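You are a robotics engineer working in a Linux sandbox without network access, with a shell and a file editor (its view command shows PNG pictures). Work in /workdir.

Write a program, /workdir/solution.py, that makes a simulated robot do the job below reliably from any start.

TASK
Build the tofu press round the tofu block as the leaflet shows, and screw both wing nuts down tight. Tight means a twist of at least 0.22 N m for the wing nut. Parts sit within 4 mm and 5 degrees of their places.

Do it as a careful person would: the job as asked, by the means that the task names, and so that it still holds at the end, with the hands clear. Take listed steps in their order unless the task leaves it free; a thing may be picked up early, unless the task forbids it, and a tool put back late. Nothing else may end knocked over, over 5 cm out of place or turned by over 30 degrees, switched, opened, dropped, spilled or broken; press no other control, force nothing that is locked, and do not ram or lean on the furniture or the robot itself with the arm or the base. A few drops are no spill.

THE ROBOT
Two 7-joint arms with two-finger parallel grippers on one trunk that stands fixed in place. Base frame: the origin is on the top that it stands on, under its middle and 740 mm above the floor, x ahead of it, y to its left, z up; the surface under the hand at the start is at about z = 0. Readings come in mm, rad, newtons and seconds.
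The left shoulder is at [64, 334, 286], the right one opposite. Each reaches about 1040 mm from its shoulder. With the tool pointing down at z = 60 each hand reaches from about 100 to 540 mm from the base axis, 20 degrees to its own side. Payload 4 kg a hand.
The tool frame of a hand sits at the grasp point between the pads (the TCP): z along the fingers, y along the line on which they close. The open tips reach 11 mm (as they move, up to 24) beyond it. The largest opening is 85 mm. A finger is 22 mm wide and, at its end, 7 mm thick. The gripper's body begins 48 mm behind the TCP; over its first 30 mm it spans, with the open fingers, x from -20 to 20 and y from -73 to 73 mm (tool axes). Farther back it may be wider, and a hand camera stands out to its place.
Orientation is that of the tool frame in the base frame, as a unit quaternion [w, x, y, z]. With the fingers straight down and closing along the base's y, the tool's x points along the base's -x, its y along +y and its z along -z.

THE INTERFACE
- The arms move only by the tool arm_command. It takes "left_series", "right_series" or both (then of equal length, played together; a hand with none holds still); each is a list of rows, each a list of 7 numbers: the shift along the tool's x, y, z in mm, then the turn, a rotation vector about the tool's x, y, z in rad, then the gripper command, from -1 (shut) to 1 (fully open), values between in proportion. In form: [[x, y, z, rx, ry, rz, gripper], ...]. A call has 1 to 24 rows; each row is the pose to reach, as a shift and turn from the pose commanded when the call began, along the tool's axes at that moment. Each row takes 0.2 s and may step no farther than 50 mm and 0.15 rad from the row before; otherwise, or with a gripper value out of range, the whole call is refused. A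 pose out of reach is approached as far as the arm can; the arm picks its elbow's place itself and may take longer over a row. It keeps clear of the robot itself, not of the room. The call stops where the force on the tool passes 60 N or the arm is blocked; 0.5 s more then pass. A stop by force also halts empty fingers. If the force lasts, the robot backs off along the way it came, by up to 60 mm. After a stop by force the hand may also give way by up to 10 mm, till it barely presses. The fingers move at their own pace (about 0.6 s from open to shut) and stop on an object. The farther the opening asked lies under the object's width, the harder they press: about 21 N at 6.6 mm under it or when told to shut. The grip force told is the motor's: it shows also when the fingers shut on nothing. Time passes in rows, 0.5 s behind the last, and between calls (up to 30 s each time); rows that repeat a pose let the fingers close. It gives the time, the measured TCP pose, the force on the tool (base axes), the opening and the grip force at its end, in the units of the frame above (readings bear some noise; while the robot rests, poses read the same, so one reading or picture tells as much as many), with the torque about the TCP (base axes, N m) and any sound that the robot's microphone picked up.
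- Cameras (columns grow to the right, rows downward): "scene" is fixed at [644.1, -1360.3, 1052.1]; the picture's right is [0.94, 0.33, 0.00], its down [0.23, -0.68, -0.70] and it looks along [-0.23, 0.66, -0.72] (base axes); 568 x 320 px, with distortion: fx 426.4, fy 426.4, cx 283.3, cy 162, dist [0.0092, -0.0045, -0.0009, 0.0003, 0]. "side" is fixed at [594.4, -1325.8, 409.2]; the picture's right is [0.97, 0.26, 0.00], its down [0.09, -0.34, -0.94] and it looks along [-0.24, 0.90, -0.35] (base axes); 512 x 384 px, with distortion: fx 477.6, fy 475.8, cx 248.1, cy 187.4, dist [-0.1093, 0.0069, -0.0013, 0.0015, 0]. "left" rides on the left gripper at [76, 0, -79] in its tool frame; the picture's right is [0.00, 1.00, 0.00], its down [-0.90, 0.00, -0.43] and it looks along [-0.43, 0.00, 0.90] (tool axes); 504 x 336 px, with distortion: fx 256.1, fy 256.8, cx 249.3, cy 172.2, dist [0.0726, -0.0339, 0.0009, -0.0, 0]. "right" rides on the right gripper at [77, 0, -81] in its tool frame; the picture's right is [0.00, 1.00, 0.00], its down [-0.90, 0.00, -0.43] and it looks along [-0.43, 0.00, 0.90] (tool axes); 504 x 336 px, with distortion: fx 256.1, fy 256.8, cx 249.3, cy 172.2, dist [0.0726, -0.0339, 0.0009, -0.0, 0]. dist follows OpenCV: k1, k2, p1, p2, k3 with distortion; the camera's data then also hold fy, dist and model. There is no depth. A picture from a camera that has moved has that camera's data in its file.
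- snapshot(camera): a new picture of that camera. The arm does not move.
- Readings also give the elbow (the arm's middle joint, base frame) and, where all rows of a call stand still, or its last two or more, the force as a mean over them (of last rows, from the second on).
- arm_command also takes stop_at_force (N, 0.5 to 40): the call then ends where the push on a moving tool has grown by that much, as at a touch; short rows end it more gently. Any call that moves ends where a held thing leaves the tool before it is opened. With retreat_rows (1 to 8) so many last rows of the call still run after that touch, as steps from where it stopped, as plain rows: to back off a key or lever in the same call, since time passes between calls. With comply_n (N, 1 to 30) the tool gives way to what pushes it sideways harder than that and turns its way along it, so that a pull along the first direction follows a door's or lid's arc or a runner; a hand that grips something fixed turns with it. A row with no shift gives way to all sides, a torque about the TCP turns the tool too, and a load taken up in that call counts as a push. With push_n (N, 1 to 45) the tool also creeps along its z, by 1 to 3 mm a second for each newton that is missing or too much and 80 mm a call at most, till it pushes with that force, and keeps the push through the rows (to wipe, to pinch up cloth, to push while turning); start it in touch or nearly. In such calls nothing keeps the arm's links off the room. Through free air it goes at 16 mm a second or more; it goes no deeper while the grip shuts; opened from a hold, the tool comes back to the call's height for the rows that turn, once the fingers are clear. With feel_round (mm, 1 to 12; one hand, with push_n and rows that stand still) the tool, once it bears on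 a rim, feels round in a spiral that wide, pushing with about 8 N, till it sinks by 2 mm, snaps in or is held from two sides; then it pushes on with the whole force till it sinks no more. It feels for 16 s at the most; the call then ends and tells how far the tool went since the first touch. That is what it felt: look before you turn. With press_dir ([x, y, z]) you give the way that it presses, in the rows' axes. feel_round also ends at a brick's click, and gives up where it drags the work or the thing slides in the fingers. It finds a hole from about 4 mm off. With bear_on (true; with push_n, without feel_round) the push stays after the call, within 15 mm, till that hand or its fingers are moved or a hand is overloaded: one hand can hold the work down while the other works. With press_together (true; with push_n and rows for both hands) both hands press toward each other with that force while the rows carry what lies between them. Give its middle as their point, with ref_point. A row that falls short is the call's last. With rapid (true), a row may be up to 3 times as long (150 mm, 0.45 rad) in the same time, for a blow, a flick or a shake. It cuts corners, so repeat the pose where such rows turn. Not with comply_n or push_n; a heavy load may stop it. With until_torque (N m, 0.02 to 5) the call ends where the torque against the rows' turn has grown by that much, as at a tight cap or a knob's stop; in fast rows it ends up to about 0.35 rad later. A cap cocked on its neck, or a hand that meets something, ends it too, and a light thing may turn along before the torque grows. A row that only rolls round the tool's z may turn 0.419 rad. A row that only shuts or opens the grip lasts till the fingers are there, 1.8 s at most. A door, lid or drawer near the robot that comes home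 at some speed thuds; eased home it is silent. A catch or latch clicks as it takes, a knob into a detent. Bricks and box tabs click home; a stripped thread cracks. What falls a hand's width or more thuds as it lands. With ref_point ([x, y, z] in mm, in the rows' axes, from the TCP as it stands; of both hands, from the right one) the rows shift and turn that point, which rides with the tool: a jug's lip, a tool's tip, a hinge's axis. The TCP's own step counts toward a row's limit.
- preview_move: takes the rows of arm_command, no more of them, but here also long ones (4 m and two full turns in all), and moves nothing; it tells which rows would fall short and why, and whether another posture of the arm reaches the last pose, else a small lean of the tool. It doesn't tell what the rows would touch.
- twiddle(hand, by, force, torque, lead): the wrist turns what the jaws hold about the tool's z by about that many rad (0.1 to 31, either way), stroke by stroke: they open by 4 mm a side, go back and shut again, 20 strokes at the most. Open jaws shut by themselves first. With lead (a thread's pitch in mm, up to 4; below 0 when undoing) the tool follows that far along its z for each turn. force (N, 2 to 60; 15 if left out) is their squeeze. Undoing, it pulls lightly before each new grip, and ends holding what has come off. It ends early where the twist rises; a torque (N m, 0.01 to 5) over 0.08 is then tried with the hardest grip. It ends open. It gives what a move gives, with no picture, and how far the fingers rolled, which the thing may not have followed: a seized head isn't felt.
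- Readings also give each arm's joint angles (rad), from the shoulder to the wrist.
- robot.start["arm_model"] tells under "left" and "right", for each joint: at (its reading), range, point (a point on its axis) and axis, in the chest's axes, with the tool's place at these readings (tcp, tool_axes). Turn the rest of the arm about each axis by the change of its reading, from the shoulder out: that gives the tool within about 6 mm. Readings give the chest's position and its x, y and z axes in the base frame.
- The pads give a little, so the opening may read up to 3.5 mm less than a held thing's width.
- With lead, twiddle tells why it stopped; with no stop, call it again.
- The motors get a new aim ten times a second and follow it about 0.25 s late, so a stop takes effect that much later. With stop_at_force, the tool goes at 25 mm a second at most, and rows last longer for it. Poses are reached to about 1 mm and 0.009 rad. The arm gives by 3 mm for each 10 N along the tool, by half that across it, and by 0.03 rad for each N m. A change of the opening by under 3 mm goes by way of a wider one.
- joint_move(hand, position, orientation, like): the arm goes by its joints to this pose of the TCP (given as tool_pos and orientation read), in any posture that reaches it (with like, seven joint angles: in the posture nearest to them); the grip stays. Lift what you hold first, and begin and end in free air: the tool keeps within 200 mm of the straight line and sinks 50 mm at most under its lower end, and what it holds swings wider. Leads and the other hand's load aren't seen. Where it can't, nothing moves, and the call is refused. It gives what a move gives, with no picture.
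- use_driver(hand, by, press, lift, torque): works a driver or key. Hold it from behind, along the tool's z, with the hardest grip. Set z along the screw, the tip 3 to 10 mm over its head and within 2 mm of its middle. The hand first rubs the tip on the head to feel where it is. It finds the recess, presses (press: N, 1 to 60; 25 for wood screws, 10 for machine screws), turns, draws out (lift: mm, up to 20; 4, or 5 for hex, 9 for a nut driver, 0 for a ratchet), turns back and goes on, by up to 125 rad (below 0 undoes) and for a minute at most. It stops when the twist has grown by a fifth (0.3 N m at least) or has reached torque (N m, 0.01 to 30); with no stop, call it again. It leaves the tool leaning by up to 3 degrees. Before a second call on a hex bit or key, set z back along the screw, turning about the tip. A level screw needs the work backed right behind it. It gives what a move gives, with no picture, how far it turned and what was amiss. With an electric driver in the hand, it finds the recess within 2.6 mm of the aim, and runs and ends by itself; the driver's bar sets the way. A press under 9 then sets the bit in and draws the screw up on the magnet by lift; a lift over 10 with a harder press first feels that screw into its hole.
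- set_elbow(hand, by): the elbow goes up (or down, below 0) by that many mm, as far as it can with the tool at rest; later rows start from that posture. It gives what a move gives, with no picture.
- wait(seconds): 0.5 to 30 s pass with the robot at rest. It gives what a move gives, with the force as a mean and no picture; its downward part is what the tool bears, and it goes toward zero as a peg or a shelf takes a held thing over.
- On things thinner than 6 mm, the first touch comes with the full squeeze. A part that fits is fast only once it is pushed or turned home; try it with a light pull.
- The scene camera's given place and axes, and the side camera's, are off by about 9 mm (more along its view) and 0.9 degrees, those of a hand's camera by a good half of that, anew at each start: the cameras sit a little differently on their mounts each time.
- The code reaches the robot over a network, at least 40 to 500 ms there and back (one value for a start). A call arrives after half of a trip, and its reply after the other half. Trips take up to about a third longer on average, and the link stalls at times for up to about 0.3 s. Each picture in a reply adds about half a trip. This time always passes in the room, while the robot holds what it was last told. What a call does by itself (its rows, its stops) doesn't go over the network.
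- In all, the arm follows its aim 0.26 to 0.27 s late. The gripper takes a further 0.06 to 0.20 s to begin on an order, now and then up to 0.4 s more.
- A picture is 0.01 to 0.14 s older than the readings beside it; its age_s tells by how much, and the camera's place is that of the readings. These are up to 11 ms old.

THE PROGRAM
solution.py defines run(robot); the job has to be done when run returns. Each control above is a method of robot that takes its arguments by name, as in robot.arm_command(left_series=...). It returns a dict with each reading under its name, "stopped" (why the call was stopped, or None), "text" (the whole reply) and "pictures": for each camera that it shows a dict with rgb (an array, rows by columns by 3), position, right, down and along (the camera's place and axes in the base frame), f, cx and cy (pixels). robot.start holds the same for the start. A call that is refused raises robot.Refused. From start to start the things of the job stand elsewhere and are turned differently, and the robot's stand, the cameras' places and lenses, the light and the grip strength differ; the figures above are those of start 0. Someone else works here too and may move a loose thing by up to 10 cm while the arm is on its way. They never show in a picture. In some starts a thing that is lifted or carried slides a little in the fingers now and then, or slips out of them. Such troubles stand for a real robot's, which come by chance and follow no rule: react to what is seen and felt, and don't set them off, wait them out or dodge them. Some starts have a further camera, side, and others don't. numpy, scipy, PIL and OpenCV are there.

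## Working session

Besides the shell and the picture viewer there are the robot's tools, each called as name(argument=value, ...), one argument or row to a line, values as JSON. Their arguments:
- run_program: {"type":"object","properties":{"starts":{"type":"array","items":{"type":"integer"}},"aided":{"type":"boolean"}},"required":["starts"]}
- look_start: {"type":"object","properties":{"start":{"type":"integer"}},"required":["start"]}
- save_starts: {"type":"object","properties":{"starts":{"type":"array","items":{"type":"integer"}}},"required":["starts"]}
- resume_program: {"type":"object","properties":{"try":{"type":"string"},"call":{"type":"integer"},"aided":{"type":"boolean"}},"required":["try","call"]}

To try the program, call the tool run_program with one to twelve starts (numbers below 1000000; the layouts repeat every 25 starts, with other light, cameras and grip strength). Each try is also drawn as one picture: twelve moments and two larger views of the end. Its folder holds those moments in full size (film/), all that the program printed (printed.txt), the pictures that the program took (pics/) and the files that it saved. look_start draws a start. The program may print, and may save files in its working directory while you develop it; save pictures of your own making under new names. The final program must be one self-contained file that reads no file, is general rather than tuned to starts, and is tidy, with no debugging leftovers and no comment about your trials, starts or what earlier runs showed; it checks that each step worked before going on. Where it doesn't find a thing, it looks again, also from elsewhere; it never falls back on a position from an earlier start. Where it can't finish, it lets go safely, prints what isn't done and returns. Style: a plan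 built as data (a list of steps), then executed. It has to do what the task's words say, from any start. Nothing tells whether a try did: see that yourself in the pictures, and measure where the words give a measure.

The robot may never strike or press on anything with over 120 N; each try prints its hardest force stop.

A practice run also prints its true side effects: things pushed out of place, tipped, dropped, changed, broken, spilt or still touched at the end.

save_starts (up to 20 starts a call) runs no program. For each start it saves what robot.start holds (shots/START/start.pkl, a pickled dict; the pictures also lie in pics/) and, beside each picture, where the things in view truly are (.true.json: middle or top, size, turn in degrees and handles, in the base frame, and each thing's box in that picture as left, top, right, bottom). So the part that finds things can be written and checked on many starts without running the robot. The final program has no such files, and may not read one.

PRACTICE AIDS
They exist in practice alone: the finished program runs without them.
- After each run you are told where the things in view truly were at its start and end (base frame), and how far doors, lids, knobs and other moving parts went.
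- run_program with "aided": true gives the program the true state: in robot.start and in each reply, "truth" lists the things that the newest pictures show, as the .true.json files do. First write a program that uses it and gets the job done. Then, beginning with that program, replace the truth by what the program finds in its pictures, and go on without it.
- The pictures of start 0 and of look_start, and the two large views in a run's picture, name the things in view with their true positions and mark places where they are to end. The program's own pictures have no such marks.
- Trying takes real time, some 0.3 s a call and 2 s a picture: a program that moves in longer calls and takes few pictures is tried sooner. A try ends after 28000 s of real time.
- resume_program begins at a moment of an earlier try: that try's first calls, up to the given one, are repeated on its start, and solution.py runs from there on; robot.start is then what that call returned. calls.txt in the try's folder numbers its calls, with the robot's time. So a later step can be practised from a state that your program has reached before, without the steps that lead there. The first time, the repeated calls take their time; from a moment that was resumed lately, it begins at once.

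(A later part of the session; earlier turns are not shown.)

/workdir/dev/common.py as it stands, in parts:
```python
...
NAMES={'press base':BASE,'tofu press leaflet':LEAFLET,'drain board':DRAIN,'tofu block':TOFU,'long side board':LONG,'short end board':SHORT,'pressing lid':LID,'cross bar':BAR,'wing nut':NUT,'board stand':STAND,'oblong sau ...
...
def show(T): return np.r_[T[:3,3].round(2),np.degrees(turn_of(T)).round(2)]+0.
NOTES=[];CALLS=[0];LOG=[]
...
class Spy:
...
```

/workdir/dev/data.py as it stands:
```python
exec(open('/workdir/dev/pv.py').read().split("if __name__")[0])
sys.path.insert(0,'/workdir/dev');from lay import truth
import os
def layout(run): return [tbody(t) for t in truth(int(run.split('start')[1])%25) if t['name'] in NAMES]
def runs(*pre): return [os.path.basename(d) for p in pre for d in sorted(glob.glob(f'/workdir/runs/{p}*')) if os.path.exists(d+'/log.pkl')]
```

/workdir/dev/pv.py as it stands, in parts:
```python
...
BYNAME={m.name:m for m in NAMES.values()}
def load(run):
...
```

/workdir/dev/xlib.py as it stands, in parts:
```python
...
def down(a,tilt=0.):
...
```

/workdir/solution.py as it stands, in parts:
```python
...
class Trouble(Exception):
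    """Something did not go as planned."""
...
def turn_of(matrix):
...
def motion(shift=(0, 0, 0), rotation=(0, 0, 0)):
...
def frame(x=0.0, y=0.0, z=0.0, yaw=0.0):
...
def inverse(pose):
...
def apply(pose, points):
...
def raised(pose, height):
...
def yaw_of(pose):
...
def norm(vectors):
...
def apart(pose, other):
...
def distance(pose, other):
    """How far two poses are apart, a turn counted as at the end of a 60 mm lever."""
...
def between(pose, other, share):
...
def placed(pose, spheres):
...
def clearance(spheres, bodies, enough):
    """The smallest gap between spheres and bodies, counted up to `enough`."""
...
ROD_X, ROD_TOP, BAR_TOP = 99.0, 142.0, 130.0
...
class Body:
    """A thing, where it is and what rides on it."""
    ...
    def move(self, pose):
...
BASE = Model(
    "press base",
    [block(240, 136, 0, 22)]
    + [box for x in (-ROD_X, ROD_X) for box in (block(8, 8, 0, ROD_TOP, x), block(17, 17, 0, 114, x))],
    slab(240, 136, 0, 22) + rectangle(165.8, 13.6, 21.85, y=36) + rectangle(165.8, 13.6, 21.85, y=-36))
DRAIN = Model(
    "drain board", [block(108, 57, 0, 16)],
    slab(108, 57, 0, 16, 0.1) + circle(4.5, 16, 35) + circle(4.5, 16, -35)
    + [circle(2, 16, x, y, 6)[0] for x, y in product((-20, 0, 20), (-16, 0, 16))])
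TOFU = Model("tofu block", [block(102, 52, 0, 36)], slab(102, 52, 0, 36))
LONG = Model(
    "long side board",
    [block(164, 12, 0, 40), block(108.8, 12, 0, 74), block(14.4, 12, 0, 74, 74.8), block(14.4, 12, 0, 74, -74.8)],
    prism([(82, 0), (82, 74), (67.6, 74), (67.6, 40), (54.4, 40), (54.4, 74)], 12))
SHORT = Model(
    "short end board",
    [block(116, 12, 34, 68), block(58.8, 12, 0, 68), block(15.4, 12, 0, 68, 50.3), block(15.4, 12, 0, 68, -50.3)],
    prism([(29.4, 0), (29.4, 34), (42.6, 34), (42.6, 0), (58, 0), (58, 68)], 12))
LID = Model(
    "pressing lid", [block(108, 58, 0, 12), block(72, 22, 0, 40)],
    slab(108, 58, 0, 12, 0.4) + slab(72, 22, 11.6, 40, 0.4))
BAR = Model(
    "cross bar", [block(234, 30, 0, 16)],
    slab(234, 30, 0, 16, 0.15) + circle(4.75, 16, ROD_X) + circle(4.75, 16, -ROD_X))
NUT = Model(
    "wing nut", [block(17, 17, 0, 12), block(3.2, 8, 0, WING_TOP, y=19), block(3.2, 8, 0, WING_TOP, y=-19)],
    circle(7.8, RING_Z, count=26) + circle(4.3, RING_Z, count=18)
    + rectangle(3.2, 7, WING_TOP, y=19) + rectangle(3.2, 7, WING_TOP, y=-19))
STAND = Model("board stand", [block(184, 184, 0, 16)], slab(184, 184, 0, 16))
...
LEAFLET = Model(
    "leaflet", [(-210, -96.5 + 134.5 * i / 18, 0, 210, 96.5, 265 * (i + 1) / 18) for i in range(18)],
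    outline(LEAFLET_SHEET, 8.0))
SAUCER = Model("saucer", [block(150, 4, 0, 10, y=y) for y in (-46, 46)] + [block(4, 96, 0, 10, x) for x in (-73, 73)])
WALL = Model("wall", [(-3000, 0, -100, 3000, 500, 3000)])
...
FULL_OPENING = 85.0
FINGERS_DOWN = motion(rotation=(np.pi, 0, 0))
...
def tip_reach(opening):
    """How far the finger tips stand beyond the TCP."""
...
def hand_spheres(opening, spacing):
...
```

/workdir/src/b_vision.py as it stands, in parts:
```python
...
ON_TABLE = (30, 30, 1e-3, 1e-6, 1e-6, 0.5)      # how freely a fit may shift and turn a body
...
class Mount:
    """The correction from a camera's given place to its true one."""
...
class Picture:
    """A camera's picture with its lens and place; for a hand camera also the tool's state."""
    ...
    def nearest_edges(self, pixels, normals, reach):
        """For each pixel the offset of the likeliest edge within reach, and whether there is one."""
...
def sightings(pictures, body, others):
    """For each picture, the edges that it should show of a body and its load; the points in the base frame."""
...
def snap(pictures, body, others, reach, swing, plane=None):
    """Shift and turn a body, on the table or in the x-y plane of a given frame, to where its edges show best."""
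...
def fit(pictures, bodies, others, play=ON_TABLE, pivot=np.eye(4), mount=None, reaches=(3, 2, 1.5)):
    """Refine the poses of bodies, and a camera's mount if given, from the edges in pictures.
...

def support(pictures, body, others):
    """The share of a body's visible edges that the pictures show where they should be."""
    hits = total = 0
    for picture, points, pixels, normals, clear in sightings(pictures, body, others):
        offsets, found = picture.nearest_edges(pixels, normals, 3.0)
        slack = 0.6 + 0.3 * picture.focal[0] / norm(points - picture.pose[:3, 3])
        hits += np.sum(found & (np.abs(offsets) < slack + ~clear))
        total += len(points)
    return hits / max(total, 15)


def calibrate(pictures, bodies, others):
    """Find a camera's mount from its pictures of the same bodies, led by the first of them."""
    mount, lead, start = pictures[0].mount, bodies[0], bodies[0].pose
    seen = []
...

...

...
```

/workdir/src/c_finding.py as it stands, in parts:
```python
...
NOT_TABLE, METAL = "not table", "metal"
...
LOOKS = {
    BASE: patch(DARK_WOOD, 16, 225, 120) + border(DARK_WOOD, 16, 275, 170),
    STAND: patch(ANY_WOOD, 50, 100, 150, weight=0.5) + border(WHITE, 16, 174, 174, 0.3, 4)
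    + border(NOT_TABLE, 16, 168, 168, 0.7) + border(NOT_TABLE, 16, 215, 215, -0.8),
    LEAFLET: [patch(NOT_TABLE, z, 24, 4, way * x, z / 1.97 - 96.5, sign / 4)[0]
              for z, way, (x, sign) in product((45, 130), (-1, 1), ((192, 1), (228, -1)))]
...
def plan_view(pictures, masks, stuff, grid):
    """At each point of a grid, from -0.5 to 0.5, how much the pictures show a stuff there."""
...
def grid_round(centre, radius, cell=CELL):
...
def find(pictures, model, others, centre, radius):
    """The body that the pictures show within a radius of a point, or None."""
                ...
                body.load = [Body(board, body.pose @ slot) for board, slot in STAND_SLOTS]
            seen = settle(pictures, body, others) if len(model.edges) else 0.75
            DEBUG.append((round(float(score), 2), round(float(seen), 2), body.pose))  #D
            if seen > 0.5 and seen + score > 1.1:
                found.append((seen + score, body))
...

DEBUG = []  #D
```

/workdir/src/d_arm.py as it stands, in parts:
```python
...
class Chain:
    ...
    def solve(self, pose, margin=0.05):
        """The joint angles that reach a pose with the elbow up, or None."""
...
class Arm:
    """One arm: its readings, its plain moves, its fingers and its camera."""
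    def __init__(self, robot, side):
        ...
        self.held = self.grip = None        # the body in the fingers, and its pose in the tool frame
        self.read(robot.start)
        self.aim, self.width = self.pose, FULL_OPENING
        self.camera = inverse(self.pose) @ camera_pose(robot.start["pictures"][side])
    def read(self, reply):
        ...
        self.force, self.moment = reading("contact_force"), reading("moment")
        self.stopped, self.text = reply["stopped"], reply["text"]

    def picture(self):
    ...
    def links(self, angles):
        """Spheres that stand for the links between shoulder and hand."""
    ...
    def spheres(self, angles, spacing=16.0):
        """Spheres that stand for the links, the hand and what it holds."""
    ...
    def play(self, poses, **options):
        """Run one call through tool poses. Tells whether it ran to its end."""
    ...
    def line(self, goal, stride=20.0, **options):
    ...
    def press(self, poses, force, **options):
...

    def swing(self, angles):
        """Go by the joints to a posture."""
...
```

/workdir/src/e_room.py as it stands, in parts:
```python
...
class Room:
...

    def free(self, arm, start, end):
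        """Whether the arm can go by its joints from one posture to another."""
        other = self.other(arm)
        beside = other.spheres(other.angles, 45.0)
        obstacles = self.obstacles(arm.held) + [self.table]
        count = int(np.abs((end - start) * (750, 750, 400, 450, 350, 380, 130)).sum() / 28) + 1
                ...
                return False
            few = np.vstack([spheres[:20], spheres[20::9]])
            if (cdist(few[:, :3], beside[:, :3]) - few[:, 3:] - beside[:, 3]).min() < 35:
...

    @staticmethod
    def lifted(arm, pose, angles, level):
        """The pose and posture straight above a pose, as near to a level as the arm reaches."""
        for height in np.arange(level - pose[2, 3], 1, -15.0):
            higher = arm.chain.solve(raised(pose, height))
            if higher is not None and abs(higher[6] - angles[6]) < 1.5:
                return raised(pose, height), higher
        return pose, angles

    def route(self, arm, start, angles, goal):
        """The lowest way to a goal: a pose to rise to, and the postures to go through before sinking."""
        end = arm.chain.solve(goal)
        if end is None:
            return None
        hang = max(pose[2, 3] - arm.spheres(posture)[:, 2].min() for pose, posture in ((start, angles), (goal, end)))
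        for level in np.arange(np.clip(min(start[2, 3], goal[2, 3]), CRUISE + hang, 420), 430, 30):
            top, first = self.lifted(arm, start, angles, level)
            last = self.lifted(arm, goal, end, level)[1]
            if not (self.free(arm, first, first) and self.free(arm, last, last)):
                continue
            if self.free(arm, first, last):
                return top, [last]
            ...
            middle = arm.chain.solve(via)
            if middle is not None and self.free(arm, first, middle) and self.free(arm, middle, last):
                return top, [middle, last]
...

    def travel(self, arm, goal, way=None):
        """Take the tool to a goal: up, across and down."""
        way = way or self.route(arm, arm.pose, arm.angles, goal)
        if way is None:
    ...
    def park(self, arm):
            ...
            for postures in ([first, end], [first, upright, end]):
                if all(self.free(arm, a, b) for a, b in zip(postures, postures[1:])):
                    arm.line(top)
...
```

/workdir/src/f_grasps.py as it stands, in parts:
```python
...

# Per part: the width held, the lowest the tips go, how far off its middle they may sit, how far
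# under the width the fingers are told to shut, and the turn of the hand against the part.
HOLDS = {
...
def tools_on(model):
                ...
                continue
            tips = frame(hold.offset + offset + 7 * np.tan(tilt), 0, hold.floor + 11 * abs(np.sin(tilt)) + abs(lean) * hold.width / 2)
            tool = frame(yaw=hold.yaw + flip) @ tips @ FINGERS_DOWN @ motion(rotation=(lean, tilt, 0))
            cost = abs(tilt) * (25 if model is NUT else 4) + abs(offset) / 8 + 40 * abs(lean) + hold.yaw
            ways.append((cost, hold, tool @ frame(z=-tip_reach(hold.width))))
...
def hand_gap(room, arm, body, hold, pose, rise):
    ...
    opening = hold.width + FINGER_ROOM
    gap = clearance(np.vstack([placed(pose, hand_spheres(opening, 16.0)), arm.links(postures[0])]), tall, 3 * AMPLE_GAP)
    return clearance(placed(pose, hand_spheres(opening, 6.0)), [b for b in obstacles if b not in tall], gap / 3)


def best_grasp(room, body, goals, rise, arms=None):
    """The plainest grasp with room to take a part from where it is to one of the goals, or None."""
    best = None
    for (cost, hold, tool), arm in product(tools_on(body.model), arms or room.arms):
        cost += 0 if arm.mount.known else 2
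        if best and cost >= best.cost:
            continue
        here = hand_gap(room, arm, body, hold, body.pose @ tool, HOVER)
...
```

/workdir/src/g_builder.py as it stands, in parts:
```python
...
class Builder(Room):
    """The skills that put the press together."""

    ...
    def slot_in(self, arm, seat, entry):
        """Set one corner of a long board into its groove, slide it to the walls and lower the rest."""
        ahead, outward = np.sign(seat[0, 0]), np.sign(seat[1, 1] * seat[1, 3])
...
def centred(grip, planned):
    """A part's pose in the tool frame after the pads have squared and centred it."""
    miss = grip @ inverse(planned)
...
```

View /workdir/pics/z.png

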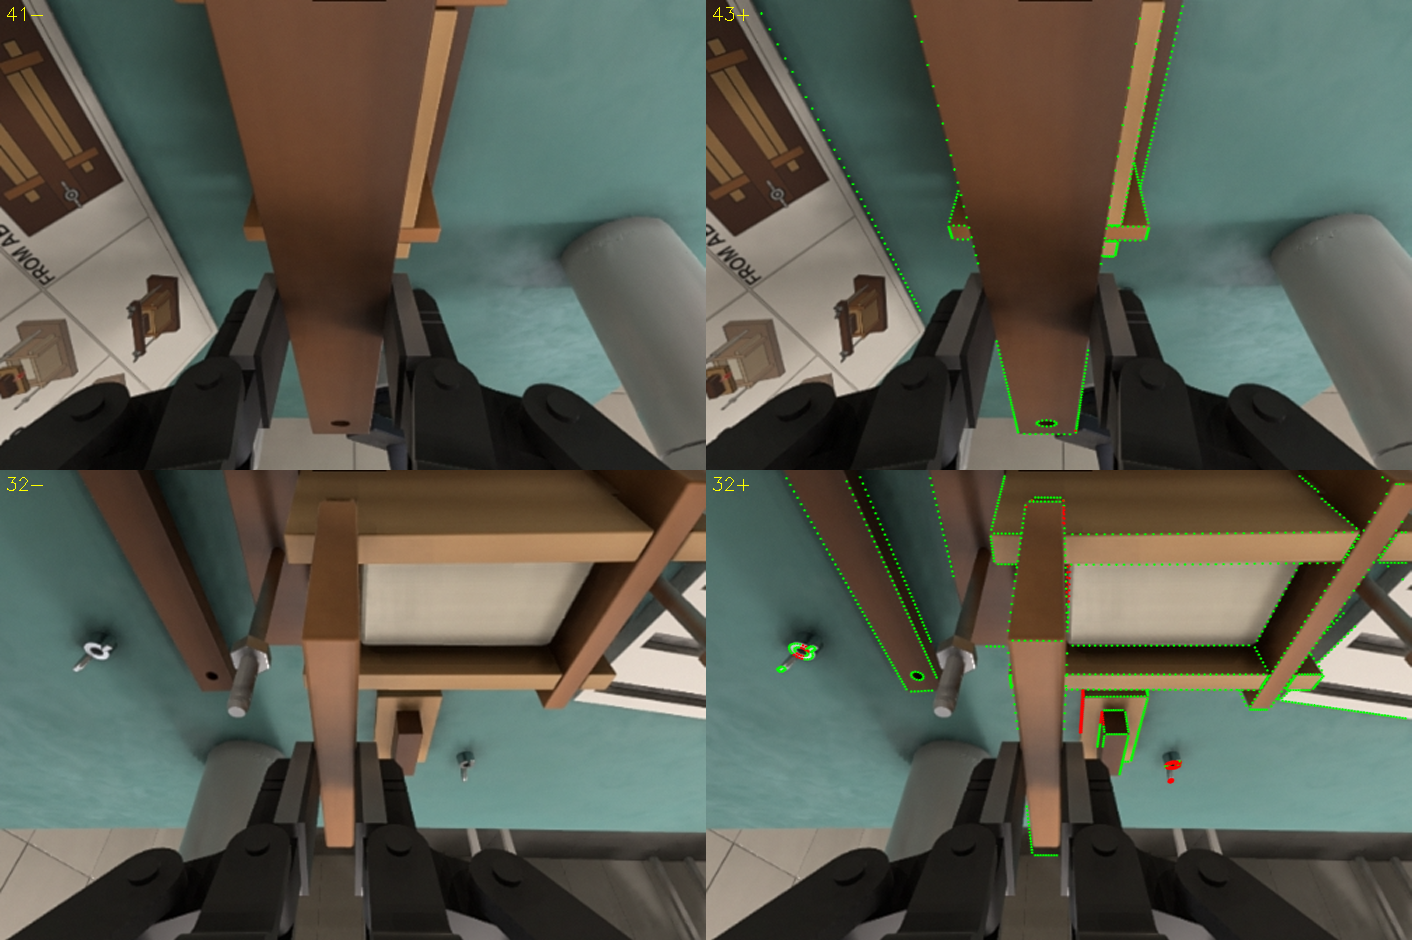

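```bash
cd /workdir && grep -h ' shut' runs/015_*/notes.txt | awk '{print $4}' | tr '\n' ' '; cp -r src dev/src_v1; git init -q 2>/dev/null; python3 - <<'EOF'
s=open('src/b_vision.py').read()
a=s.index('def support');b=s.index('def calibrate')
s=s[:a]+'''def support(pictures, body, others):
    """The share of a body's visible edges that show where they should, long and cross edges counting alike."""
    hits, totals = np.zeros(2), np.zeros(2)
    for picture, points, pixels, normals, clear in sightings(pictures, body, others):
        offsets, found = picture.nearest_edges(pixels, normals, 3.0)
        slack = 0.6 + 0.3 * picture.focal[0] / norm(points - picture.pose[:3, 3])
        crosswise = np.abs(normals @ np.linalg.eigh(normals.T @ normals)[1][:, 1]) < 0.6
        hits += np.bincount(crosswise, found & (np.abs(offsets) < slack + ~clear), 2)
        totals += np.bincount(crosswise, minlength=2)
    weights = np.minimum(totals, 0.15 * totals.sum())
    return weights @ (hits / np.maximum(totals, 8)) / max(weights.sum(), 1)


'''+s[b:]
open('src/b_vision.py','w').write(s)

s=open('src/c_finding.py').read()
s=s.replace("else 0.75","else 0.9").replace("seen + score > 1.1","seen + score > (1.55 if model is NUT else 1.3)")
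s=s.replace('''DEBUG = []  #D
''','''def best_fit(pictures, body, others, guesses, play, pivot=np.eye(4)):
    """Fit a body from several guesses, the likeliest first, and keep the best outcome. Tells how well that shows."""
    outcomes = []
    for guess in guesses:
        body.move(guess)
        fit(pictures, [body], others, play, pivot, reaches=(5, 3, 2, 1.5))
        outcomes.append((support(pictures, body, others) - 0.03 * bool(outcomes), body.pose))
        if outcomes[-1][0] > 0.95:
            break
    seen, pose = max(outcomes, key=lambda outcome: outcome[0])
    body.move(pose)
    return seen


DEBUG = []  #D
''')
open('src/c_finding.py','w').write(s)

s=open('src/d_arm.py').read()
s=s.replace('''        self.read(robot.start)
''','''        self.clasp = 0.0                    # the opening at which the fingers closed on it
        self.read(robot.start)
''')
s=s.replace('''        self.stopped, self.text = reply["stopped"], reply["text"]
''','''        self.stopped = reply["stopped"]
        if self.stopped and "as was asked" not in self.stopped and "amount asked" not in self.stopped or "sound" in reply["text"]:  #D
            note("  !!", self.stopped, [l for l in reply["text"].split("\\n") if "sound" in l], self.force)  #D
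        if self.held:
            self.held.pose = self.pose @ self.grip
            if self.opening < (self.clasp + self.width) / 2:
                name, self.held, self.aim = self.held.model.name, None, self.pose
                raise Trouble(f"the {name} slipped out of the fingers")
''')
s=s.replace('''    def swing(self, angles):''','''    def roll(self, angle, **options):
        """Turn about the tool's own axis."""
        count = min(24, int(abs(angle) / 0.15) + 1)
        return self.play([self.aim @ frame(yaw=angle * (row + 1) / count) for row in range(count)], **options)

    def swing(self, angles):''')
open('src/d_arm.py','w').write(s)

s=open('src/e_room.py').read()
s=s.replace('''    def free(self, arm, start, end):
        """Whether the arm can go by its joints from one posture to another."""''','''    def free(self, arm, start, end, own_gap=PASSING_GAP):
        """Whether the arm can go by its joints from one posture to another, `own_gap` clear of the robot's body."""''')
s=s.replace("obstacles = self.obstacles(arm.held) + [self.table]","obstacles = self.obstacles(arm.held, *self.fixtures) + [self.table]")
s=s.replace('''            few = np.vstack''','''            if clearance(spheres, self.fixtures, own_gap) < own_gap:
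                return False
            few = np.vstack''')
s=s.replace('''        for level in np.arange(np.clip(min(start[2, 3], goal[2, 3]), CRUISE + hang, 420), 430, 30):
''','''        levels = np.arange(np.clip(min(start[2, 3], goal[2, 3]), CRUISE + hang, 420), 430, 30)
        for gap, level in product((PASSING_GAP, 3.0), levels):
''').replace("(self.free(arm, first, first) and self.free(arm, last, last))","(self.free(arm, first, first, gap) and self.free(arm, last, last, gap))").replace("if self.free(arm, first, last):","if self.free(arm, first, last, gap):").replace("self.free(arm, first, middle) and self.free(arm, middle, last)","self.free(arm, first, middle, gap) and self.free(arm, middle, last, gap)")
s=s.replace("if all(self.free(arm, a, b) for","if all(self.free(arm, a, b, 3.0) for")
open('src/e_room.py','w').write(s)

s=open('src/f_grasps.py').read()
s=s.replace('''# Per part: the width held, the lowest the tips go, how far off its middle they may sit, how far
# under the width the fingers are told to shut, and the turn of the hand against the part.''','''# Per part: the width held, the lowest the tips go, where along it they sit and how far from there they
# may, how far under the width the fingers are told to shut, and the turn of the hand against the part.''')
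s=s.replace("abs(tilt) * (25 if model is NUT else 4)","4 * abs(tilt)").replace("40 * abs(lean) + hold.yaw","40 * abs(lean) + 2 * hold.yaw")
s=s.replace('''            tips = frame(hold.offset + offset + 7 * np.tan(tilt), 0, hold.floor + 11 * abs(np.sin(tilt)) + abs(lean) * hold.width / 2)
''','''            height = hold.floor + 11 * abs(np.sin(tilt)) + abs(lean) * hold.width / 2
            tips = frame(hold.offset + offset + 7 * np.tan(tilt), 0, height)
''')
s=s.replace('''    gap = clearance(np.vstack([placed(pose, hand_spheres(opening, 16.0)), arm.links(postures[0])]), tall, 3 * AMPLE_GAP)
''','''    swept = [placed(raised(pose, height), hand_spheres(opening, 16.0)) for height in (0, 40, 80)]
    gap = clearance(np.vstack([*swept, arm.links(postures[0])]), tall, 3 * AMPLE_GAP)
''')
s=s.replace("def best_grasp(room, body, goals, rise, arms=None):","def best_grasp(room, body, goals, rise, limit=np.inf):").replace("arms or room.arms","room.arms").replace("if best and cost >= best.cost:","if cost >= (best.cost if best else limit):")
s=s.replace('''        cost += 0 if arm.mount.known else 2
''','''        cost += 0 if arm.mount.known else 2
        cost += sum(8 for other, pose in room.thwarted if other is arm and distance(pose, body.pose @ tool) < 20)
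''')
s=s.rstrip('\n')+'''


def relay_grasp(room, body, goals, rise):
    """A grasp that takes a part to a free spot on the table from which a plain grasp gets it to a goal, or None."""
    spots = sorted(room.spots, key=lambda spot: norm(spot - goals[0][:3, 3]) + 0.5 * norm(spot - body.pose[:3, 3]))
    poses = (frame(*spot, yaw_of(body.pose) + yaw) for spot in spots for yaw in np.arange(4) * np.pi / 4)
    start, stops = body.pose, []
    for pose in poses:
        if len(stops) < 16 and clearance(placed(pose, body.model.spheres(16.0)), room.obstacles(body), 40) >= 40:
            body.pose = pose
            if best_grasp(room, body, goals, rise, 3.5):
                stops += [pose, pose @ frame(yaw=np.pi)]
    body.pose = start
    return best_grasp(room, body, stops, HOVER)


'''
open('src/f_grasps.py','w').write(s)
EOF
cat > src/g_surveyor.py <<'EOF'
# --------------------------------------------------------------- surveying

NUDGED = (2, 2, 1e-3, 1e-6, 1e-6, 0.02)
ANY_WAY = (8, 8, 8, 0.15, 0.05, 0.05)
LOOSE_THINGS = (BAR, LID, TOFU, DRAIN, SAUCER, NUT, NUT)
CLOSE_LOOK = 230.0
CLEARLY = 0.62          # so much of a body's edges has to show


class Surveyor(Room):
    """Finds out where things are, and finds them again when they have moved."""

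    def __init__(self, robot):
        super().__init__(robot)
        self.base = self.stand = None
        self.spots = []                     # points well inside the table's edges

    def panorama(self, arm, middle):
        """Pictures all round from high over the table."""
        self.park(self.other(arm))
        outward = middle[:2] - arm.chain.shoulder[:2]
        spot = arm.chain.shoulder[:2] + outward / norm(outward) * np.clip(norm(outward) - 60, 320, 450)
        angles = arm.chain.solve(frame(*spot, 410, np.arctan2(outward[1], outward[0]) + np.pi / 2) @ FINGERS_DOWN)
        pictures = []
        for roll in np.linspace(1, -1, 4) * np.copysign(2.4, arm.angles[6]):
            posture = np.append(angles[:6], roll)
            if self.free(arm, arm.angles, posture):
                self.parked.discard(arm)
                self.swing(arm, posture)
                pictures.append(arm.picture())
        return pictures

    def add(self, pictures, model, centre, radius=650):
        body = find(pictures, model, self.obstacles(), centre, radius) if pictures else None
        if body:
            self.things += [body, *body.load]
        note(" found", model.name, body and show(body.pose), [d[:2] for d in DEBUG]); DEBUG.clear()  #D
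        return body

    def measure_table(self, pictures):
        """Find how far the table goes, and keep the arms from going beyond its back and its ends."""
        grid = grid_round((0, 0), 900, 20)
        bare = plan_view(pictures, [picture.unblocked for picture in pictures], NOT_TABLE, apply(self.base.pose, grid))
        cells = grid[cv2.erode(np.uint8(bare < -0.3), np.ones((3, 3), np.uint8)) > 0]
        shoulders = apply(inverse(self.base.pose), [arm.chain.shoulder for arm in self.arms])
        for yaw in (-np.pi / 2, 0, np.pi / 2):
            outward = frame(yaw=yaw)[:3, 1]
            edge = max((cells @ outward).max() + 20, (shoulders @ outward).max() + 75)
            self.walls.append(Body(WALL, self.base.pose @ frame(*outward * edge, yaw)))
            note(" wall", edge)  #D
        inside = ((grid >= cells.min(0) + (80, 80, 0)) & (grid <= cells.max(0) - (80, 80, 0))).all(2)
        self.spots = apply(self.base.pose, grid[::2, ::2][inside[::2, ::2]])

    def survey(self, _):
        """Find the base, the stand and the leaflet from on high, then the loose things from closer by."""
        middle = np.mean([pose[:3, 3] for pose in self.homes.values()], 0)
        for arm in self.arms:
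            arm.line(self.lifted(arm, arm.pose, arm.angles, 340)[0])
        for share, arm in product((0, 0.6), self.arms):
            self.things, self.walls, arm.mount = [], [], Mount()
            pictures = self.panorama(arm, middle + share * (self.homes[arm][:3, 3] - middle))
            self.base, self.stand = (self.add(pictures, model, middle) for model in (BASE, STAND))
            if self.base and self.stand:
                calibrate(pictures, [self.base, self.stand], self.obstacles())
                leaflet = self.add(pictures, LEAFLET, middle)
                if leaflet:
                    break
            arm.mount = Mount()
        else:
            raise Trouble("the base, the stand and the leaflet are not all in sight")
        if (inverse(self.base.pose) @ leaflet.pose)[1, 3] < 0:
            self.base.move(self.base.pose @ frame(yaw=np.pi))
        self.measure_table(pictures + [Picture(self.robot.start["pictures"]["scene"], Mount())])
        pictures = self.learn_mount(arm, pictures)
        for model in LOOSE_THINGS:
            if not self.add(pictures, model, self.base.pose[:3, 3]) and model is not SAUCER:
                self.search(model, self.base.pose[:3, 3])

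    def learn_mount(self, arm, pictures=()):
        """Find where an arm's camera truly sits, from views of the base and the stand. Gives the pictures."""
        towards = self.stand.pose[:3, 3] - self.base.pose[:3, 3]
        heading = np.arctan2(towards[1], towards[0])
        views = ((-0.25, 300, -0.5, 0.1), (0.7, 330, 0, 0.45), (-0.15, 330, 0.5, 0.3), (0.6, 290, 1, 0.1))
        pictures = list(pictures)
        for share, reach, side, tilt in views:
            target = self.base.pose[:3, 3] + share * towards + (0, 0, 20)
            pictures.append(self.look(arm, target, reach, heading + side * np.pi, tilt))
        calibrate(pictures, [self.base, self.stand], self.obstacles())
        note(" mount", arm.side, show(arm.mount.correction), show(self.base.pose), support(pictures, self.base, self.obstacles()))  #D
        if support(pictures, self.base, self.obstacles()) < CLEARLY:
            arm.mount = Mount()
            raise Trouble(f"the pictures of the {arm.side} camera do not agree")
        return pictures

    def search(self, model, centre):
        """Look over the table, outward from a point and from changing sides, till a thing shows."""
        spots = sorted(self.spots, key=lambda spot: norm(spot - centre))
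        targets = []
        for spot in spots:
            if all(norm(spot - target) > 270 for target in targets):
                targets.append(spot)
        for turned, target in product((0, 2.1), targets):
            arm = min(self.arms, key=lambda arm: norm(arm.chain.shoulder - target) - 250 * arm.mount.known)
            if not arm.mount.known:
                self.learn_mount(arm)
            inward = self.base.pose[:3, 3] - target
            try:
                picture = self.look(arm, target, 340, np.arctan2(inward[1], inward[0]) + turned)
            except Trouble:
                continue
            body = self.add([picture], model, target, 330)
            if body:
                return body
        return None

    def follow(self, picture, body):
        """Bring a body's pose up to date from a picture. Tells whether it shows there."""
        others, last = self.obstacles(body, *body.load), body.pose
        fit([picture], [body], others, NUDGED)
        seen, near = support([picture], body, others), body.pose
        if seen < 0.75:
            snap([picture], body, others, 15, 0.1)
            fit([picture], [body], others)
            if support([picture], body, others) < seen + 0.1:
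                body.move(near)
            seen = support([picture], body, others)
        note("  follow", body.model.name, show(inverse(last) @ body.pose)[[0, 1, 5]], round(seen, 2))  #D
        if seen < 0.55:
            body.move(last)
        return seen >= 0.55

    def recognise(self, picture, body):
        """Find a body in a picture, where it was or wherever near there it has been put."""
        others = self.obstacles(body, *body.load)
        found = body.model in LOOKS and find([picture], body.model, others, body.pose[:3, 3], 260)
        note("  recognise", body.model.name, found and show(inverse(body.pose) @ found.pose), [d[:2] for d in DEBUG]); DEBUG.clear()  #D
        if found:
            flipped = body.model is not STAND and abs(yaw_of(inverse(body.pose) @ found.pose)) > np.pi / 2
            body.move(found.pose @ frame(yaw=np.pi * flipped))
            return True
        last = body.pose
        guesses = [last @ motion((0, 0, z), (roll, 0, 0)) for z, roll in product((0, 6), (0, -0.15, 0.15, -0.3, 0.3))]
        if best_fit([picture], body, others, guesses[:1], ON_TABLE) > 0.75:
            return True
        if best_fit([picture], body, others, guesses, ANY_WAY) > 0.75:
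            return True
        body.move(last)
        return False

    def locate(self, arm, body):
        """Look closely at a thing, from other sides if need be. Gives the picture that shows it."""
        for heading, reach in ((None, 1), (yaw_of(body.pose) + 2.1, 1.2), (yaw_of(body.pose) - 1, 1.4)):
            picture = self.look(arm, body.middle(), reach * CLOSE_LOOK, heading)
            if body in self.stand.load and not self.follow(picture, self.stand):
                self.recognise(picture, self.stand)
            if self.recognise(picture, body):
                return picture
        if body.model in LOOSE_THINGS:
            self.things.remove(body)
            self.search(body.model, body.pose[:3, 3])
        raise Trouble(f"the {body.model.name} is not where it was")


EOF
git mv -k src/g_builder.py src/h_builder.py 2>/dev/null; rm -f src/g_builder.py
cat > src/h_builder.py <<'EOF'
# ---------------------------------------------------------------- building

IN_HAND = (0.25, 0.3, 3, 0.002, 0.03, 0.002)
TOUCH = 4.0
NUDGES = np.array([(0, 0), (1, 0.5), (-1, -0.5), (0, 1.1), (0, -1.1), (-1, 0.5), (1, -0.5)])
# A long board's leading outer corner against its seat: ahead, outward, up, roll, pitch, and the rows to get there.
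CORNER_FIRST = ((-4, 0.5, 26, 0.16, 0.06, 3), (-4, 0, 10, 0.16, 0.06, 2), (-4, -1.2, 8, 0.16, 0.06, 1),
                (-4, -1.2, 2.5, 0.16, 0.06, 3), (-4, 1.6, 2, 0.16, 0.06, 3), (-4, 1, 2, 0, 0.06, 3),
                (2.2, 0.3, 2, 0, 0.06, 3), (2.2, 0, 1.5, 0, 0, 4))
THREAD_START, PITCH = 137.5, 1.25
FORK, FORK_OPEN = 22, 58    # openings at which the fingers drive a nut's wings, and pass them
STROKE, WOUND_BACK = np.pi + 0.6, 2.4
TIGHT = 0.38                # N m; well over what is asked, for the noise in the readings


class Builder(Surveyor):
    """The skills that put the press together."""

    def __init__(self, robot):
        super().__init__(robot)
        self.thwarted = []                  # grasps that did not work: (arm, tool pose)
        self.origin = self.first_grip = None    # where the held part came from, and how it was held then

    def take(self, body, plan):
        """Pick a part up with the grasp that `plan` gives for where it lies."""
        grasp = plan()
        arm = grasp.arm if grasp else max(self.arms, key=lambda arm: arm.mount.known)
        if not arm.mount.known:
            self.learn_mount(arm)
        far = self.locate(arm, body)
        grasp = plan()
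        if not grasp or grasp.arm is not arm:
            raise Trouble(f"the {arm.side} hand has no room to take the {body.model.name}")
        note(" grasp", arm.side, round(grasp.cost, 1), round(np.degrees(np.arccos(-grasp.tool[2, 2]))), grasp.hold.width)  #D
        arm.fingers(grasp.hold.width + FINGER_ROOM)
        self.thwarted.append((arm, body.pose @ grasp.tool))
        self.travel(arm, raised(body.pose @ grasp.tool, HOVER))
        near, expected = arm.picture(), body.pose
        fit([far, near], [body], self.obstacles())
        note(" near", show(inverse(expected) @ body.pose)[[0, 1, 5]], round(support([near], body, self.obstacles()), 2))  #D
        if support([near], body, self.obstacles()) < 0.55:
            body.pose = expected
            raise Trouble(f"the {body.model.name} has been moved")
        if not arm.line(body.pose @ grasp.tool, 5, stop_at_force=TOUCH) or distance(arm.pose, body.pose @ grasp.tool) > 3:
            raise Trouble(f"the fingers did not get down beside the {body.model.name}")
        arm.fingers(max(0, grasp.hold.width - grasp.hold.squeeze))
        note(" shut", arm.opening, arm.force)  #D
        if not (grasp.hold.width + arm.width) / 2 < arm.opening < grasp.hold.width + 3:
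            arm.fingers(grasp.hold.width + FINGER_ROOM)
            raise Trouble(f"the fingers did not close on the {body.model.name}")
        self.thwarted.pop()
        if body in self.stand.load:
            self.stand.load.remove(body)
        self.origin, self.first_grip = body.pose, centred(inverse(arm.pose) @ body.pose, inverse(grasp.tool))
        arm.held, arm.grip, arm.clasp = body, self.first_grip, arm.opening
        arm.line(raised(arm.aim, HOVER), 8)
        return grasp

    def check_grip(self, arm):
        """See how far the held part has slid and swung in the fingers. Gives the picture."""
        body, picture = arm.held, arm.picture()
        body.pose = expected = arm.pose @ self.first_grip
        unmoved = support([picture], body, self.obstacles())
        pads = frame(*apply(arm.pose, (0, 0, 12)), np.arctan2(-arm.pose[0, 1], arm.pose[1, 1]))
        guesses = [pads @ motion((0, 0, -slide), (0, pitch, 0)) @ inverse(pads) @ expected
                   for pitch, slide in product((0, -0.04, 0.04, -0.1, 0.1), (0, 3, 6, 10))]
        seen = best_fit([picture], body, self.obstacles(), guesses, IN_HAND, inverse(expected) @ pads)
        note(" slip", show(inverse(expected) @ body.pose), round(unmoved, 2), round(seen, 2), arm.opening)  #D
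        if seen < unmoved + 0.04:
            body.pose = expected
        arm.grip = inverse(arm.pose) @ body.pose
        return picture

    def let_go(self, arm):
        body, arm.held = arm.held, None
        arm.fingers(min(FULL_OPENING, arm.opening + FINGER_ROOM))
        arm.line(raised(arm.aim, HOVER), 8)
        return body

    def put_down(self, arm, place):
        """Set the held part down outside the press."""
        self.travel(arm, tool_for(arm, place, z=HOVER))
        self.check_grip(arm)
        if not lower_in(arm, place, 10 if arm.held.model in (LONG, SHORT) else 0, 1.5):
            arm.line(tool_for(arm, place), 3, stop_at_force=TOUCH)
        self.let_go(arm).pose = place

    def next_part(self, model):
        """The loose part of a kind that lies nearest to the press."""
        loose = [body for body in self.things if body.model is model and body not in self.base.load]
        if not loose and model in LOOSE_THINGS:
            loose = list(filter(None, [self.search(model, self.base.pose[:3, 3])]))
        if not loose:
            raise Trouble(f"no {model.name} is to be seen")
        return min(loose, key=lambda body: apart(body.pose, self.base.pose))

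    def fit_part(self, step):
        """Take a part to its seat, let it go and see that it sits there."""
        body = self.next_part(step.model)
        turns = np.arange(12) * np.pi / 6 if body.model is NUT else (0, np.pi)
        goals = [self.base.pose @ step.seat @ frame(yaw=yaw) for yaw in turns]
        if not best_grasp(self, body, goals, step.hover):
            grasp = self.take(body, lambda: relay_grasp(self, body, goals, step.hover))
            self.put_down(grasp.arm, grasp.goal)
        grasp = self.take(body, lambda: best_grasp(self, body, goals, step.hover))
        arm, seat = grasp.arm, step.seat @ inverse(goals[0]) @ grasp.goal
        self.travel(arm, tool_for(arm, self.base.pose @ seat, z=step.hover))
        for spread in (1, 1, 2):
            if not self.follow(self.check_grip(arm), self.base):
                self.put_down(arm, self.origin)
                self.locate(arm, self.base)
                raise Trouble("the press has been moved")
            place = self.base.pose @ seat
            self.travel(arm, tool_for(arm, place, z=step.hover), directly=True)
            if step.insert(arm, place, step.entry, spread * step.play, seat):
                break
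            arm.line(raised(arm.aim, step.hover - proud(arm, place)), 4)
        else:
            raise Trouble(f"the {body.model.name} does not go in")
        self.let_go(arm).pose = place
        self.check_seat(arm, body, seat)
        self.base.load.append(body)

    def check_seat(self, arm, body, seat):
        for heading in (None, yaw_of(self.base.pose) - 1, yaw_of(self.base.pose) - 2.2):
            picture = self.look(arm, body.middle(), CLOSE_LOOK, heading)
            self.follow(picture, self.base)
            seen = best_fit([picture], body, self.obstacles(), [self.base.pose @ seat], ON_TABLE)
            miss = inverse(self.base.pose @ seat) @ body.pose
            note(" set", show(miss)[[0, 1, 5]], round(seen, 2))  #D
            if seen > CLEARLY and norm(miss[:3, 3]) < 2.8 and (body.model is NUT or abs(yaw_of(miss)) < 0.045):
                return
            body.pose = self.base.pose @ seat
        raise Trouble(f"the {body.model.name} does not sit in its place")

    def fork_for(self, nut):
        """An arm that can spin its fingers round a nut, and its most upright pose there with the wrist wound back."""
        choices = []
        for arm, lean, swerve in product(self.arms, np.arange(0, 0.3, 0.03), (0, -1.5, 1.5, np.pi)):
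            outward = nut.pose[:3, 3] - arm.chain.shoulder
            heading = np.arctan2(outward[1], outward[0])
            tips = frame(*nut.pose[:3, 3] + (0, 0, 7), heading + swerve) @ motion(rotation=(0, -lean, 0))
            pose = tips @ FINGERS_DOWN @ frame(z=-tip_reach(FORK), yaw=swerve + np.pi / 2)
            angles = arm.chain.solve(pose)
            if angles is not None:
                choices.append((lean + 0.1 * (not arm.mount.known), arm, pose @ frame(yaw=angles[6] - WOUND_BACK)))
        obstacles = [body for body in self.obstacles() if body is not self.base and body not in self.base.load]
        for _, arm, pose in sorted(choices, key=lambda choice: choice[0]):
            swept = [placed(pose @ frame(yaw=roll), hand_spheres(FORK_OPEN, 16.0)) for roll in np.arange(0, 5, 0.4)]
            if arm.chain.solve(raised(pose, 30)) is not None and clearance(np.vstack(swept), obstacles, 12) >= 12:
                return arm, pose
        raise Trouble("no hand has room to turn the wing nut")

    def screw_down(self, step):
        """Spin a nut down its rod with the fingers astride its hub, then pull it tight."""
        nut = min(self.base.load, key=lambda part: apart(part.pose, self.base.pose @ step.seat))
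        arm = self.fork_for(nut)[0]
        if not arm.mount.known:
            self.learn_mount(arm)
        self.follow(self.look(arm, nut.middle(), CLOSE_LOOK), self.base)
        nut.pose = frame(*(self.base.pose @ step.seat)[:2, 3], nut.pose[2, 3], yaw_of(nut.pose))
        arm, fork = self.fork_for(nut)
        roll = (yaw_of(fork) - yaw_of(nut.pose) - np.pi / 2) % np.pi
        note(" fork", arm.side, np.degrees(np.arccos(-fork[2, 2])).round(), roll)  #D
        arm.fingers(FORK_OPEN)
        self.travel(arm, raised(fork @ frame(yaw=roll), 30))
        if not arm.line(fork @ frame(yaw=roll), 4, stop_at_force=TOUCH):
            raise Trouble("the fingers did not get down beside the wing nut")
        for _ in range(24):
            arm.fingers(FORK)
            if arm.opening > FORK + 8:
                roll = (roll + np.pi / 2) % np.pi
            elif drive(arm, WOUND_BACK - STROKE):
                break
            else:
                sunk = min(PITCH / 2, nut.pose[2, 3] - BAR_TOP)
                roll, fork, nut.pose = 0, raised(fork, -sunk), raised(nut.pose, -sunk)
            arm.fingers(FORK_OPEN)
            arm.roll(arm.angles[6] - WOUND_BACK + roll)
            arm.line(fork @ frame(yaw=roll))
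        else:
            raise Trouble("the wing nut does not come tight")
        note(" tight after", _, arm.moment)  #D
        wings = yaw_of(inverse(self.base.pose) @ arm.pose) + np.pi / 2 + 0.7
        arm.roll(-0.5)
        arm.fingers(FORK_OPEN)
        arm.line(raised(arm.aim, 30), 8)
        self.check_seat(arm, nut, step.seat @ frame(yaw=wings))

    def back_off(self):
        """Put back whatever a hand holds, and lift the hands clear."""
        for arm in self.arms:
            if arm.held:
                try:
                    self.put_down(arm, self.origin)
                except Trouble:
                    if arm.held:
                        arm.line(raised(arm.aim, -arm.held.pose[2, 3]), 5, stop_at_force=TOUCH)
                        self.let_go(arm)
            elif arm.pose[2, 3] < CRUISE + HOVER:
                arm.line(self.lifted(arm, arm.pose, arm.angles, arm.pose[2, 3] + HOVER)[0], 8)

    def stand_clear(self, _):
        for arm in self.arms:
            self.park(arm)


def centred(grip, planned):
    """A part's pose in the tool frame after the pads have squared and centred it."""
    miss = grip @ inverse(planned)
    return motion(miss[:3, 3] * (1, 0, 1), turn_of(miss) * (0, 1, 0)) @ planned


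def tool_for(arm, place, x=0.0, y=0.0, z=0.0):
    """The tool's pose that puts the held part at an offset from a place."""
    return place @ frame(x, y, z) @ inverse(arm.grip)


def proud(arm, place):
    return (arm.pose @ arm.grip)[2, 3] - place[2, 3]


def state(word, arm, place):  #D
    note("  " + word, show(inverse(place) @ arm.pose @ arm.grip), arm.force, str(arm.stopped)[30:40])  #D
def lower_in(arm, place, entry, play, seat=None):
    """Lower the held part; where it meets a rim at the height `entry`, lift it and try a little to the side."""
    if not arm.line(tool_for(arm, place, z=entry + 4), 4, stop_at_force=3) and proud(arm, place) > entry + 5:
        state("early", arm, place)  #D
        return False
    for x, y in play * NUDGES:
        arm.line(tool_for(arm, place, x, y, entry + 4), stop_at_force=TOUCH)
        arm.line(tool_for(arm, place, x, y, max(entry - 6, -3)), 1, stop_at_force=2.5)
        if 1.5 < proud(arm, place) < entry - 3:
            arm.line(tool_for(arm, place, x / 2, y / 2, -3), 3, stop_at_force=6)
        state("peck", arm, place)  #D
        if proud(arm, place) < (np.clip(entry / 2, 2.5, 5) if entry else 4):
            return True
        arm.line(tool_for(arm, place, x, y, entry + 4), 4)
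    return False


def slot_in(arm, place, entry, play, seat):
    """Set one corner of a long board into its groove, slide it to the walls and lower the rest."""
    ahead, outward = np.sign(seat[0, 0]), np.sign(seat[1, 1] * seat[1, 3])
    corner = motion((82 * ahead, 6 * outward, 0))
    poses = [arm.aim]
    for x, y, z, roll, pitch, rows in CORNER_FIRST:
        lean = motion((ahead * x, outward * y, z), (0, ahead * pitch, 0)) @ motion(rotation=(-outward * roll, 0, 0))
        goal = tool_for(arm, place @ corner @ lean @ inverse(corner))
        poses += [between(poses[-1], goal, (row + 1) / rows) for row in range(rows)]
    arm.play(poses[1:] + [tool_for(arm, place, ahead * play, 0, 0.5)], stop_at_force=10)
    state("in", arm, place)  #D
    arm.press([arm.aim] * 6, 6)
    state("pushed", arm, place)  #D
    return proud(arm, place) < entry / 2 and norm(turn_of(inverse(place) @ arm.held.pose)) < 0.05


EOF
cat > src/i_plan.py <<'EOF'
# -------------------------------------------------------------------- plan

# For a part: its seat in the base's frame, how far above that it meets what guides it, how far above
# it is held for a last look, how far aside it tries again, and the way it is put in.
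Step = namedtuple("Step", "title skill model seat entry hover play insert", defaults=(None,) * 5 + (lower_in,))
ACROSS = np.pi / 2
ATTEMPTS = 7

PLAN = [
    Step("find the parts", Builder.survey),
    Step("set the drain board on the dowels", Builder.fit_part, DRAIN, frame(z=22), 9, 30, 1.5),
    Step("lay the tofu on the drain board", Builder.fit_part, TOFU, frame(z=38), 0, 25, 0),
    Step("stand the far long board in its groove", Builder.fit_part, LONG, frame(0, 36, 16), 6, 45, 0.7, slot_in),
    Step("stand the near long board in its groove", Builder.fit_part, LONG, frame(0, -36, 16), 6, 45, 0.7, slot_in),
    Step("slot the first short board over them", Builder.fit_part, SHORT, frame(61, 0, 22, ACROSS), 34, 84, 0.8),
    Step("slot the second short board over them", Builder.fit_part, SHORT, frame(-61, 0, 22, ACROSS), 34, 84, 0.8),
    Step("lay the lid on the tofu", Builder.fit_part, LID, frame(z=74), 16, 40, 1.0),
    Step("slide the cross bar over the rods", Builder.fit_part, BAR, frame(z=114), 28, 52, 1.8),
    Step("put the first wing nut on its rod", Builder.fit_part, NUT, frame(ROD_X, 0, THREAD_START), 4.5, 30, 1.2),
    Step("screw the first wing nut down tight", Builder.screw_down, NUT, frame(ROD_X, 0, BAR_TOP)),
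    Step("put the second wing nut on its rod", Builder.fit_part, NUT, frame(-ROD_X, 0, THREAD_START), 4.5, 30, 1.2),
    Step("screw the second wing nut down tight", Builder.screw_down, NUT, frame(-ROD_X, 0, BAR_TOP)),
    Step("take the hands away", Builder.stand_clear),
]


def carry_out(builder, step):
    """Do a step, starting it afresh when something goes wrong. Tells whether it got done."""
    for _ in range(ATTEMPTS):
        note(step.title)  #D
        try:
            step.skill(builder, step)
            return True
        except (Trouble, builder.robot.Refused) as trouble:
            note("TROUBLE", trouble)  #D
            print(f"{step.title}: {trouble}")
            builder.back_off()
    return False


def run(robot):
    builder = Builder(robot)
    for index, step in enumerate(PLAN):
        if not carry_out(builder, step):
            print("Not done:", "; ".join(left.title for left in PLAN[index:]))
            return
    print("The press is built and both wing nuts are tight.")
EOF
python3 - <<'EOF'
s=open('/workdir/src/e_room.py').read()
s=s.replace('''    def travel(self, arm, goal, way=None):
        """Take the tool to a goal: up, across and down."""
''','''    @staticmethod
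    def adjust(arm, goal):
        """Make a small move in free air by the joints, which leaves no doubt about the pose commanded."""
        angles = arm.chain.solve(goal, 0.01)
        if angles is None or np.abs(angles - arm.angles).max() > 1:
            arm.line(goal)
        else:
            arm.swing(angles)

    def travel(self, arm, goal, way=None):
        """Take the tool to a goal: up, across and down."""
        self.park(self.other(arm))
''')
open('/workdir/src/e_room.py','w').write(s)
s=open('/workdir/src/h_builder.py').read()
s=s.replace("self.travel(arm, tool_for(arm, place, z=step.hover), directly=True)","self.adjust(arm, tool_for(arm, place, z=step.hover))")
open('/workdir/src/h_builder.py','w').write(s)
EOF
cat > dev/logged.py <<'EOF'
_run=run;_init=Builder.__init__;ROOM=[]
def _keep(self,robot): _init(self,robot);ROOM.append(self)
Builder.__init__=_keep
def _pic(self):
    r=self.robot.snapshot(camera=self.side);d=r['pictures'][self.side]
    LOG.append((self.side,d,self.pose,self.opening,r.get('truth'),[(b.model.name,b.pose) for b in ROOM[0].things]));return Picture(d,self.mount,self.pose,self.opening)
Arm.picture=_pic
def run(robot):
    t0=time.process_time()
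    try: _run(Spy(robot))
    except Exception: note('CRASH',traceback.format_exc())
    finally:
        note('cpu',round(time.process_time()-t0))
        pickle.dump(dict(log=LOG,start=robot.start,mounts={a.side:a.mount.correction for a in ROOM[0].arms}),open('log.pkl','wb'));open('notes.txt','w').write('\n'.join(NOTES)+'\n')
EOF
rm -rf .git; ./build.sh dev/common.py dev/logged.py; python3 -m pyflakes solution.py 2>&1 | head
cat > dev/t6.py <<'EOF'
# in-hand check on old aided logs
exec(open('/workdir/dev/data.py').read())
class R: pass
def note(*a): OUT.append(a)
for r in runs('015'):
    L,P=load(r);o=R();o.start=L['start'];room=Builder(o);first=None
    for i,l in enumerate(L['log']):
        for t in l[4]:
            m=NAMES.get(t['name'])
            if m in HOLDS and norm(np.array(t['centre'])-l[2][:3,3])<70 and any(abs(h.width-l[3])<3 for h in HOLDS[m]):
                room.things=[Body(BYNAME[n],p) for n,p in l[5]];arm=[a for a in room.arms if a.side==l[0]][0];arm.pose=l[2];arm.opening=l[3]
                if abs(L['log'][i-1][3]-l[3])>3:
                    near=L['log'][i-1][2];k=min((k for k,b in enumerate(room.things) if b.model is m),key=lambda k:apart(room.things[k].pose,near));b=room.things[k]
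                    first=inverse(min((tt for c,h,tt in tools_on(m)),key=lambda tt:distance(raised(b.pose@tt,HOVER),near)))
                arm.held=room.things[k];room.first_grip=first;arm.picture=lambda:P[i];OUT=[];room.check_grip(arm)
                c=(0,0,{TOFU:18,NUT:10.6}.get(m,m.height/2));R3=arm.held.pose[:3,:3]
                e0=(apply(l[2]@first,c)-t['centre'])@R3;e=(apply(arm.held.pose,c)-t['centre'])@R3
                if np.abs(e).max()>1.0 or np.abs(e0).max()>1.5 or OUT[0][3]<.8: print(r[9:],i,m.name,'before',e0.round(1),'after',e.round(1),OUT[0][1][4],t['tilt'],*OUT[0][2:4])
EOF
python3 dev/t6.py
```

```text
56.8 51.9 12.2 12.1 12.2 12.1 71.8 30.1 56.9 52.0 11.9 12.2 11.9 12.1 22.0 30.2 17.2 56.8 51.9 12.1 12.3 12.0 11.8 22.1 29.8 17.5 57.1 52.1 12.0 12.0 11.7 12.1 22.3 56.6 51.9 11.9 12.0 12.2 11.9 22.1 30.0 46.2 56.6 51.9 12.0 12.2 11.8 11.9 22.0 29.9 46.2 
python3.13: No module named pyflakes
100 15 tofu block before [ 0.3 -0.2  0.9] after [ 0.2 -0.6 -1. ] -0.54 0 0.74 0.93
100 27 short end board before [-0.4  0.4 -0.4] after [-0.5  1.   0.5] 0.34 0 0.31 0.87
100 31 short end board before [-0.5 -0.1  3.9] after [-1.   0.4  2.3] 1.14 2 0.43 0.78
100 32 short end board before [-0.4  0.3  7.5] after [-1.2  0.7  4.1] 1.31 0 0.32 0.93
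100 33 short end board before [-0.7 -0.5  6.7] after [-2.6  0.   1.8] 2.7 0 0.25 0.84
103 43 cross bar before [ 0.  -0.7 -0.6] after [ 0.7 -0.2  0.7] 1.04 0 0.41 0.61
103 47 wing nut before [-0.5 -1.6 -0.5] after [-0.5 -1.6 -0.5] 0.0 0 0.96 0.96
105 19 long side board before [ 0.4  0.3 -0.8] after [-0.3  0.1  1. ] 0.88 0 0.69 0.9
105 23 long side board before [0.9 0.1 0.3] after [ 1.1  0.2 -0.9] -0.77 0 0.66 0.92
105 27 short end board before [-0.3  0.4 -1.1] after [0.2 0.9 0.2] -0.85 1 0.53 0.75
105 31 short end board before [ 1.  -0.4 -0.6] after [1.4 0.1 1.2] -0.74 1 0.38 0.76
105 39 cross bar before [-0.1 -0.4  0.8] after [-0.1 -0.1  1.1] -0.0 0 0.67 1.0
119 15 tofu block before [ 1.5  0.3 -1.1] after [ 1.5 -0.  -0.5] -4.36 0 0.4 0.62
119 35 pressing lid before [ 1.1 -0.3  1.2] after [ 1.1 -0.3  1.2] -0.44 0 0.81 0.84
122 23 long side board before [1.8 0.2 0.3] after [ 0.9 -0.4  0.5] -0.02 0 0.35 0.82
122 27 short end board before [-0.2 -0.2 -0.3] after [-0.4 -0.3  1. ] 0.52 0 0.48 0.96
122 43 cross bar before [-0.2 -0.5 -0.8] after [-0.1 -0.9  1.7] -0.87 0 0.47 0.93
13 15 tofu block before [-1.1 -0.3 -0.2] after [-1.1 -0.2  0.1] -0.76 0 0.7 0.77
13 19 long side board before [-0.3  0.1  0.1] after [-0.7  0.1  1.1] 0.66 0 0.68 0.92
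13 23 long side board before [1.  0.1 0.1] after [ 1.1  0.6 -0.9] -0.87 1 0.44 0.84
13 27 short end board before [ 0.9  0.8 -0.5] after [0.6 0.4 1.2] 1.27 1 0.61 0.88
13 31 short end board before [1.4 0.1 0. ] after [1.9 0.1 1.2] -0.85 0 0.66 0.79
13 35 pressing lid before [-0.5  0.1  0.3] after [-0.1  0.1  1. ] -0.25 0 0.62 0.95
```

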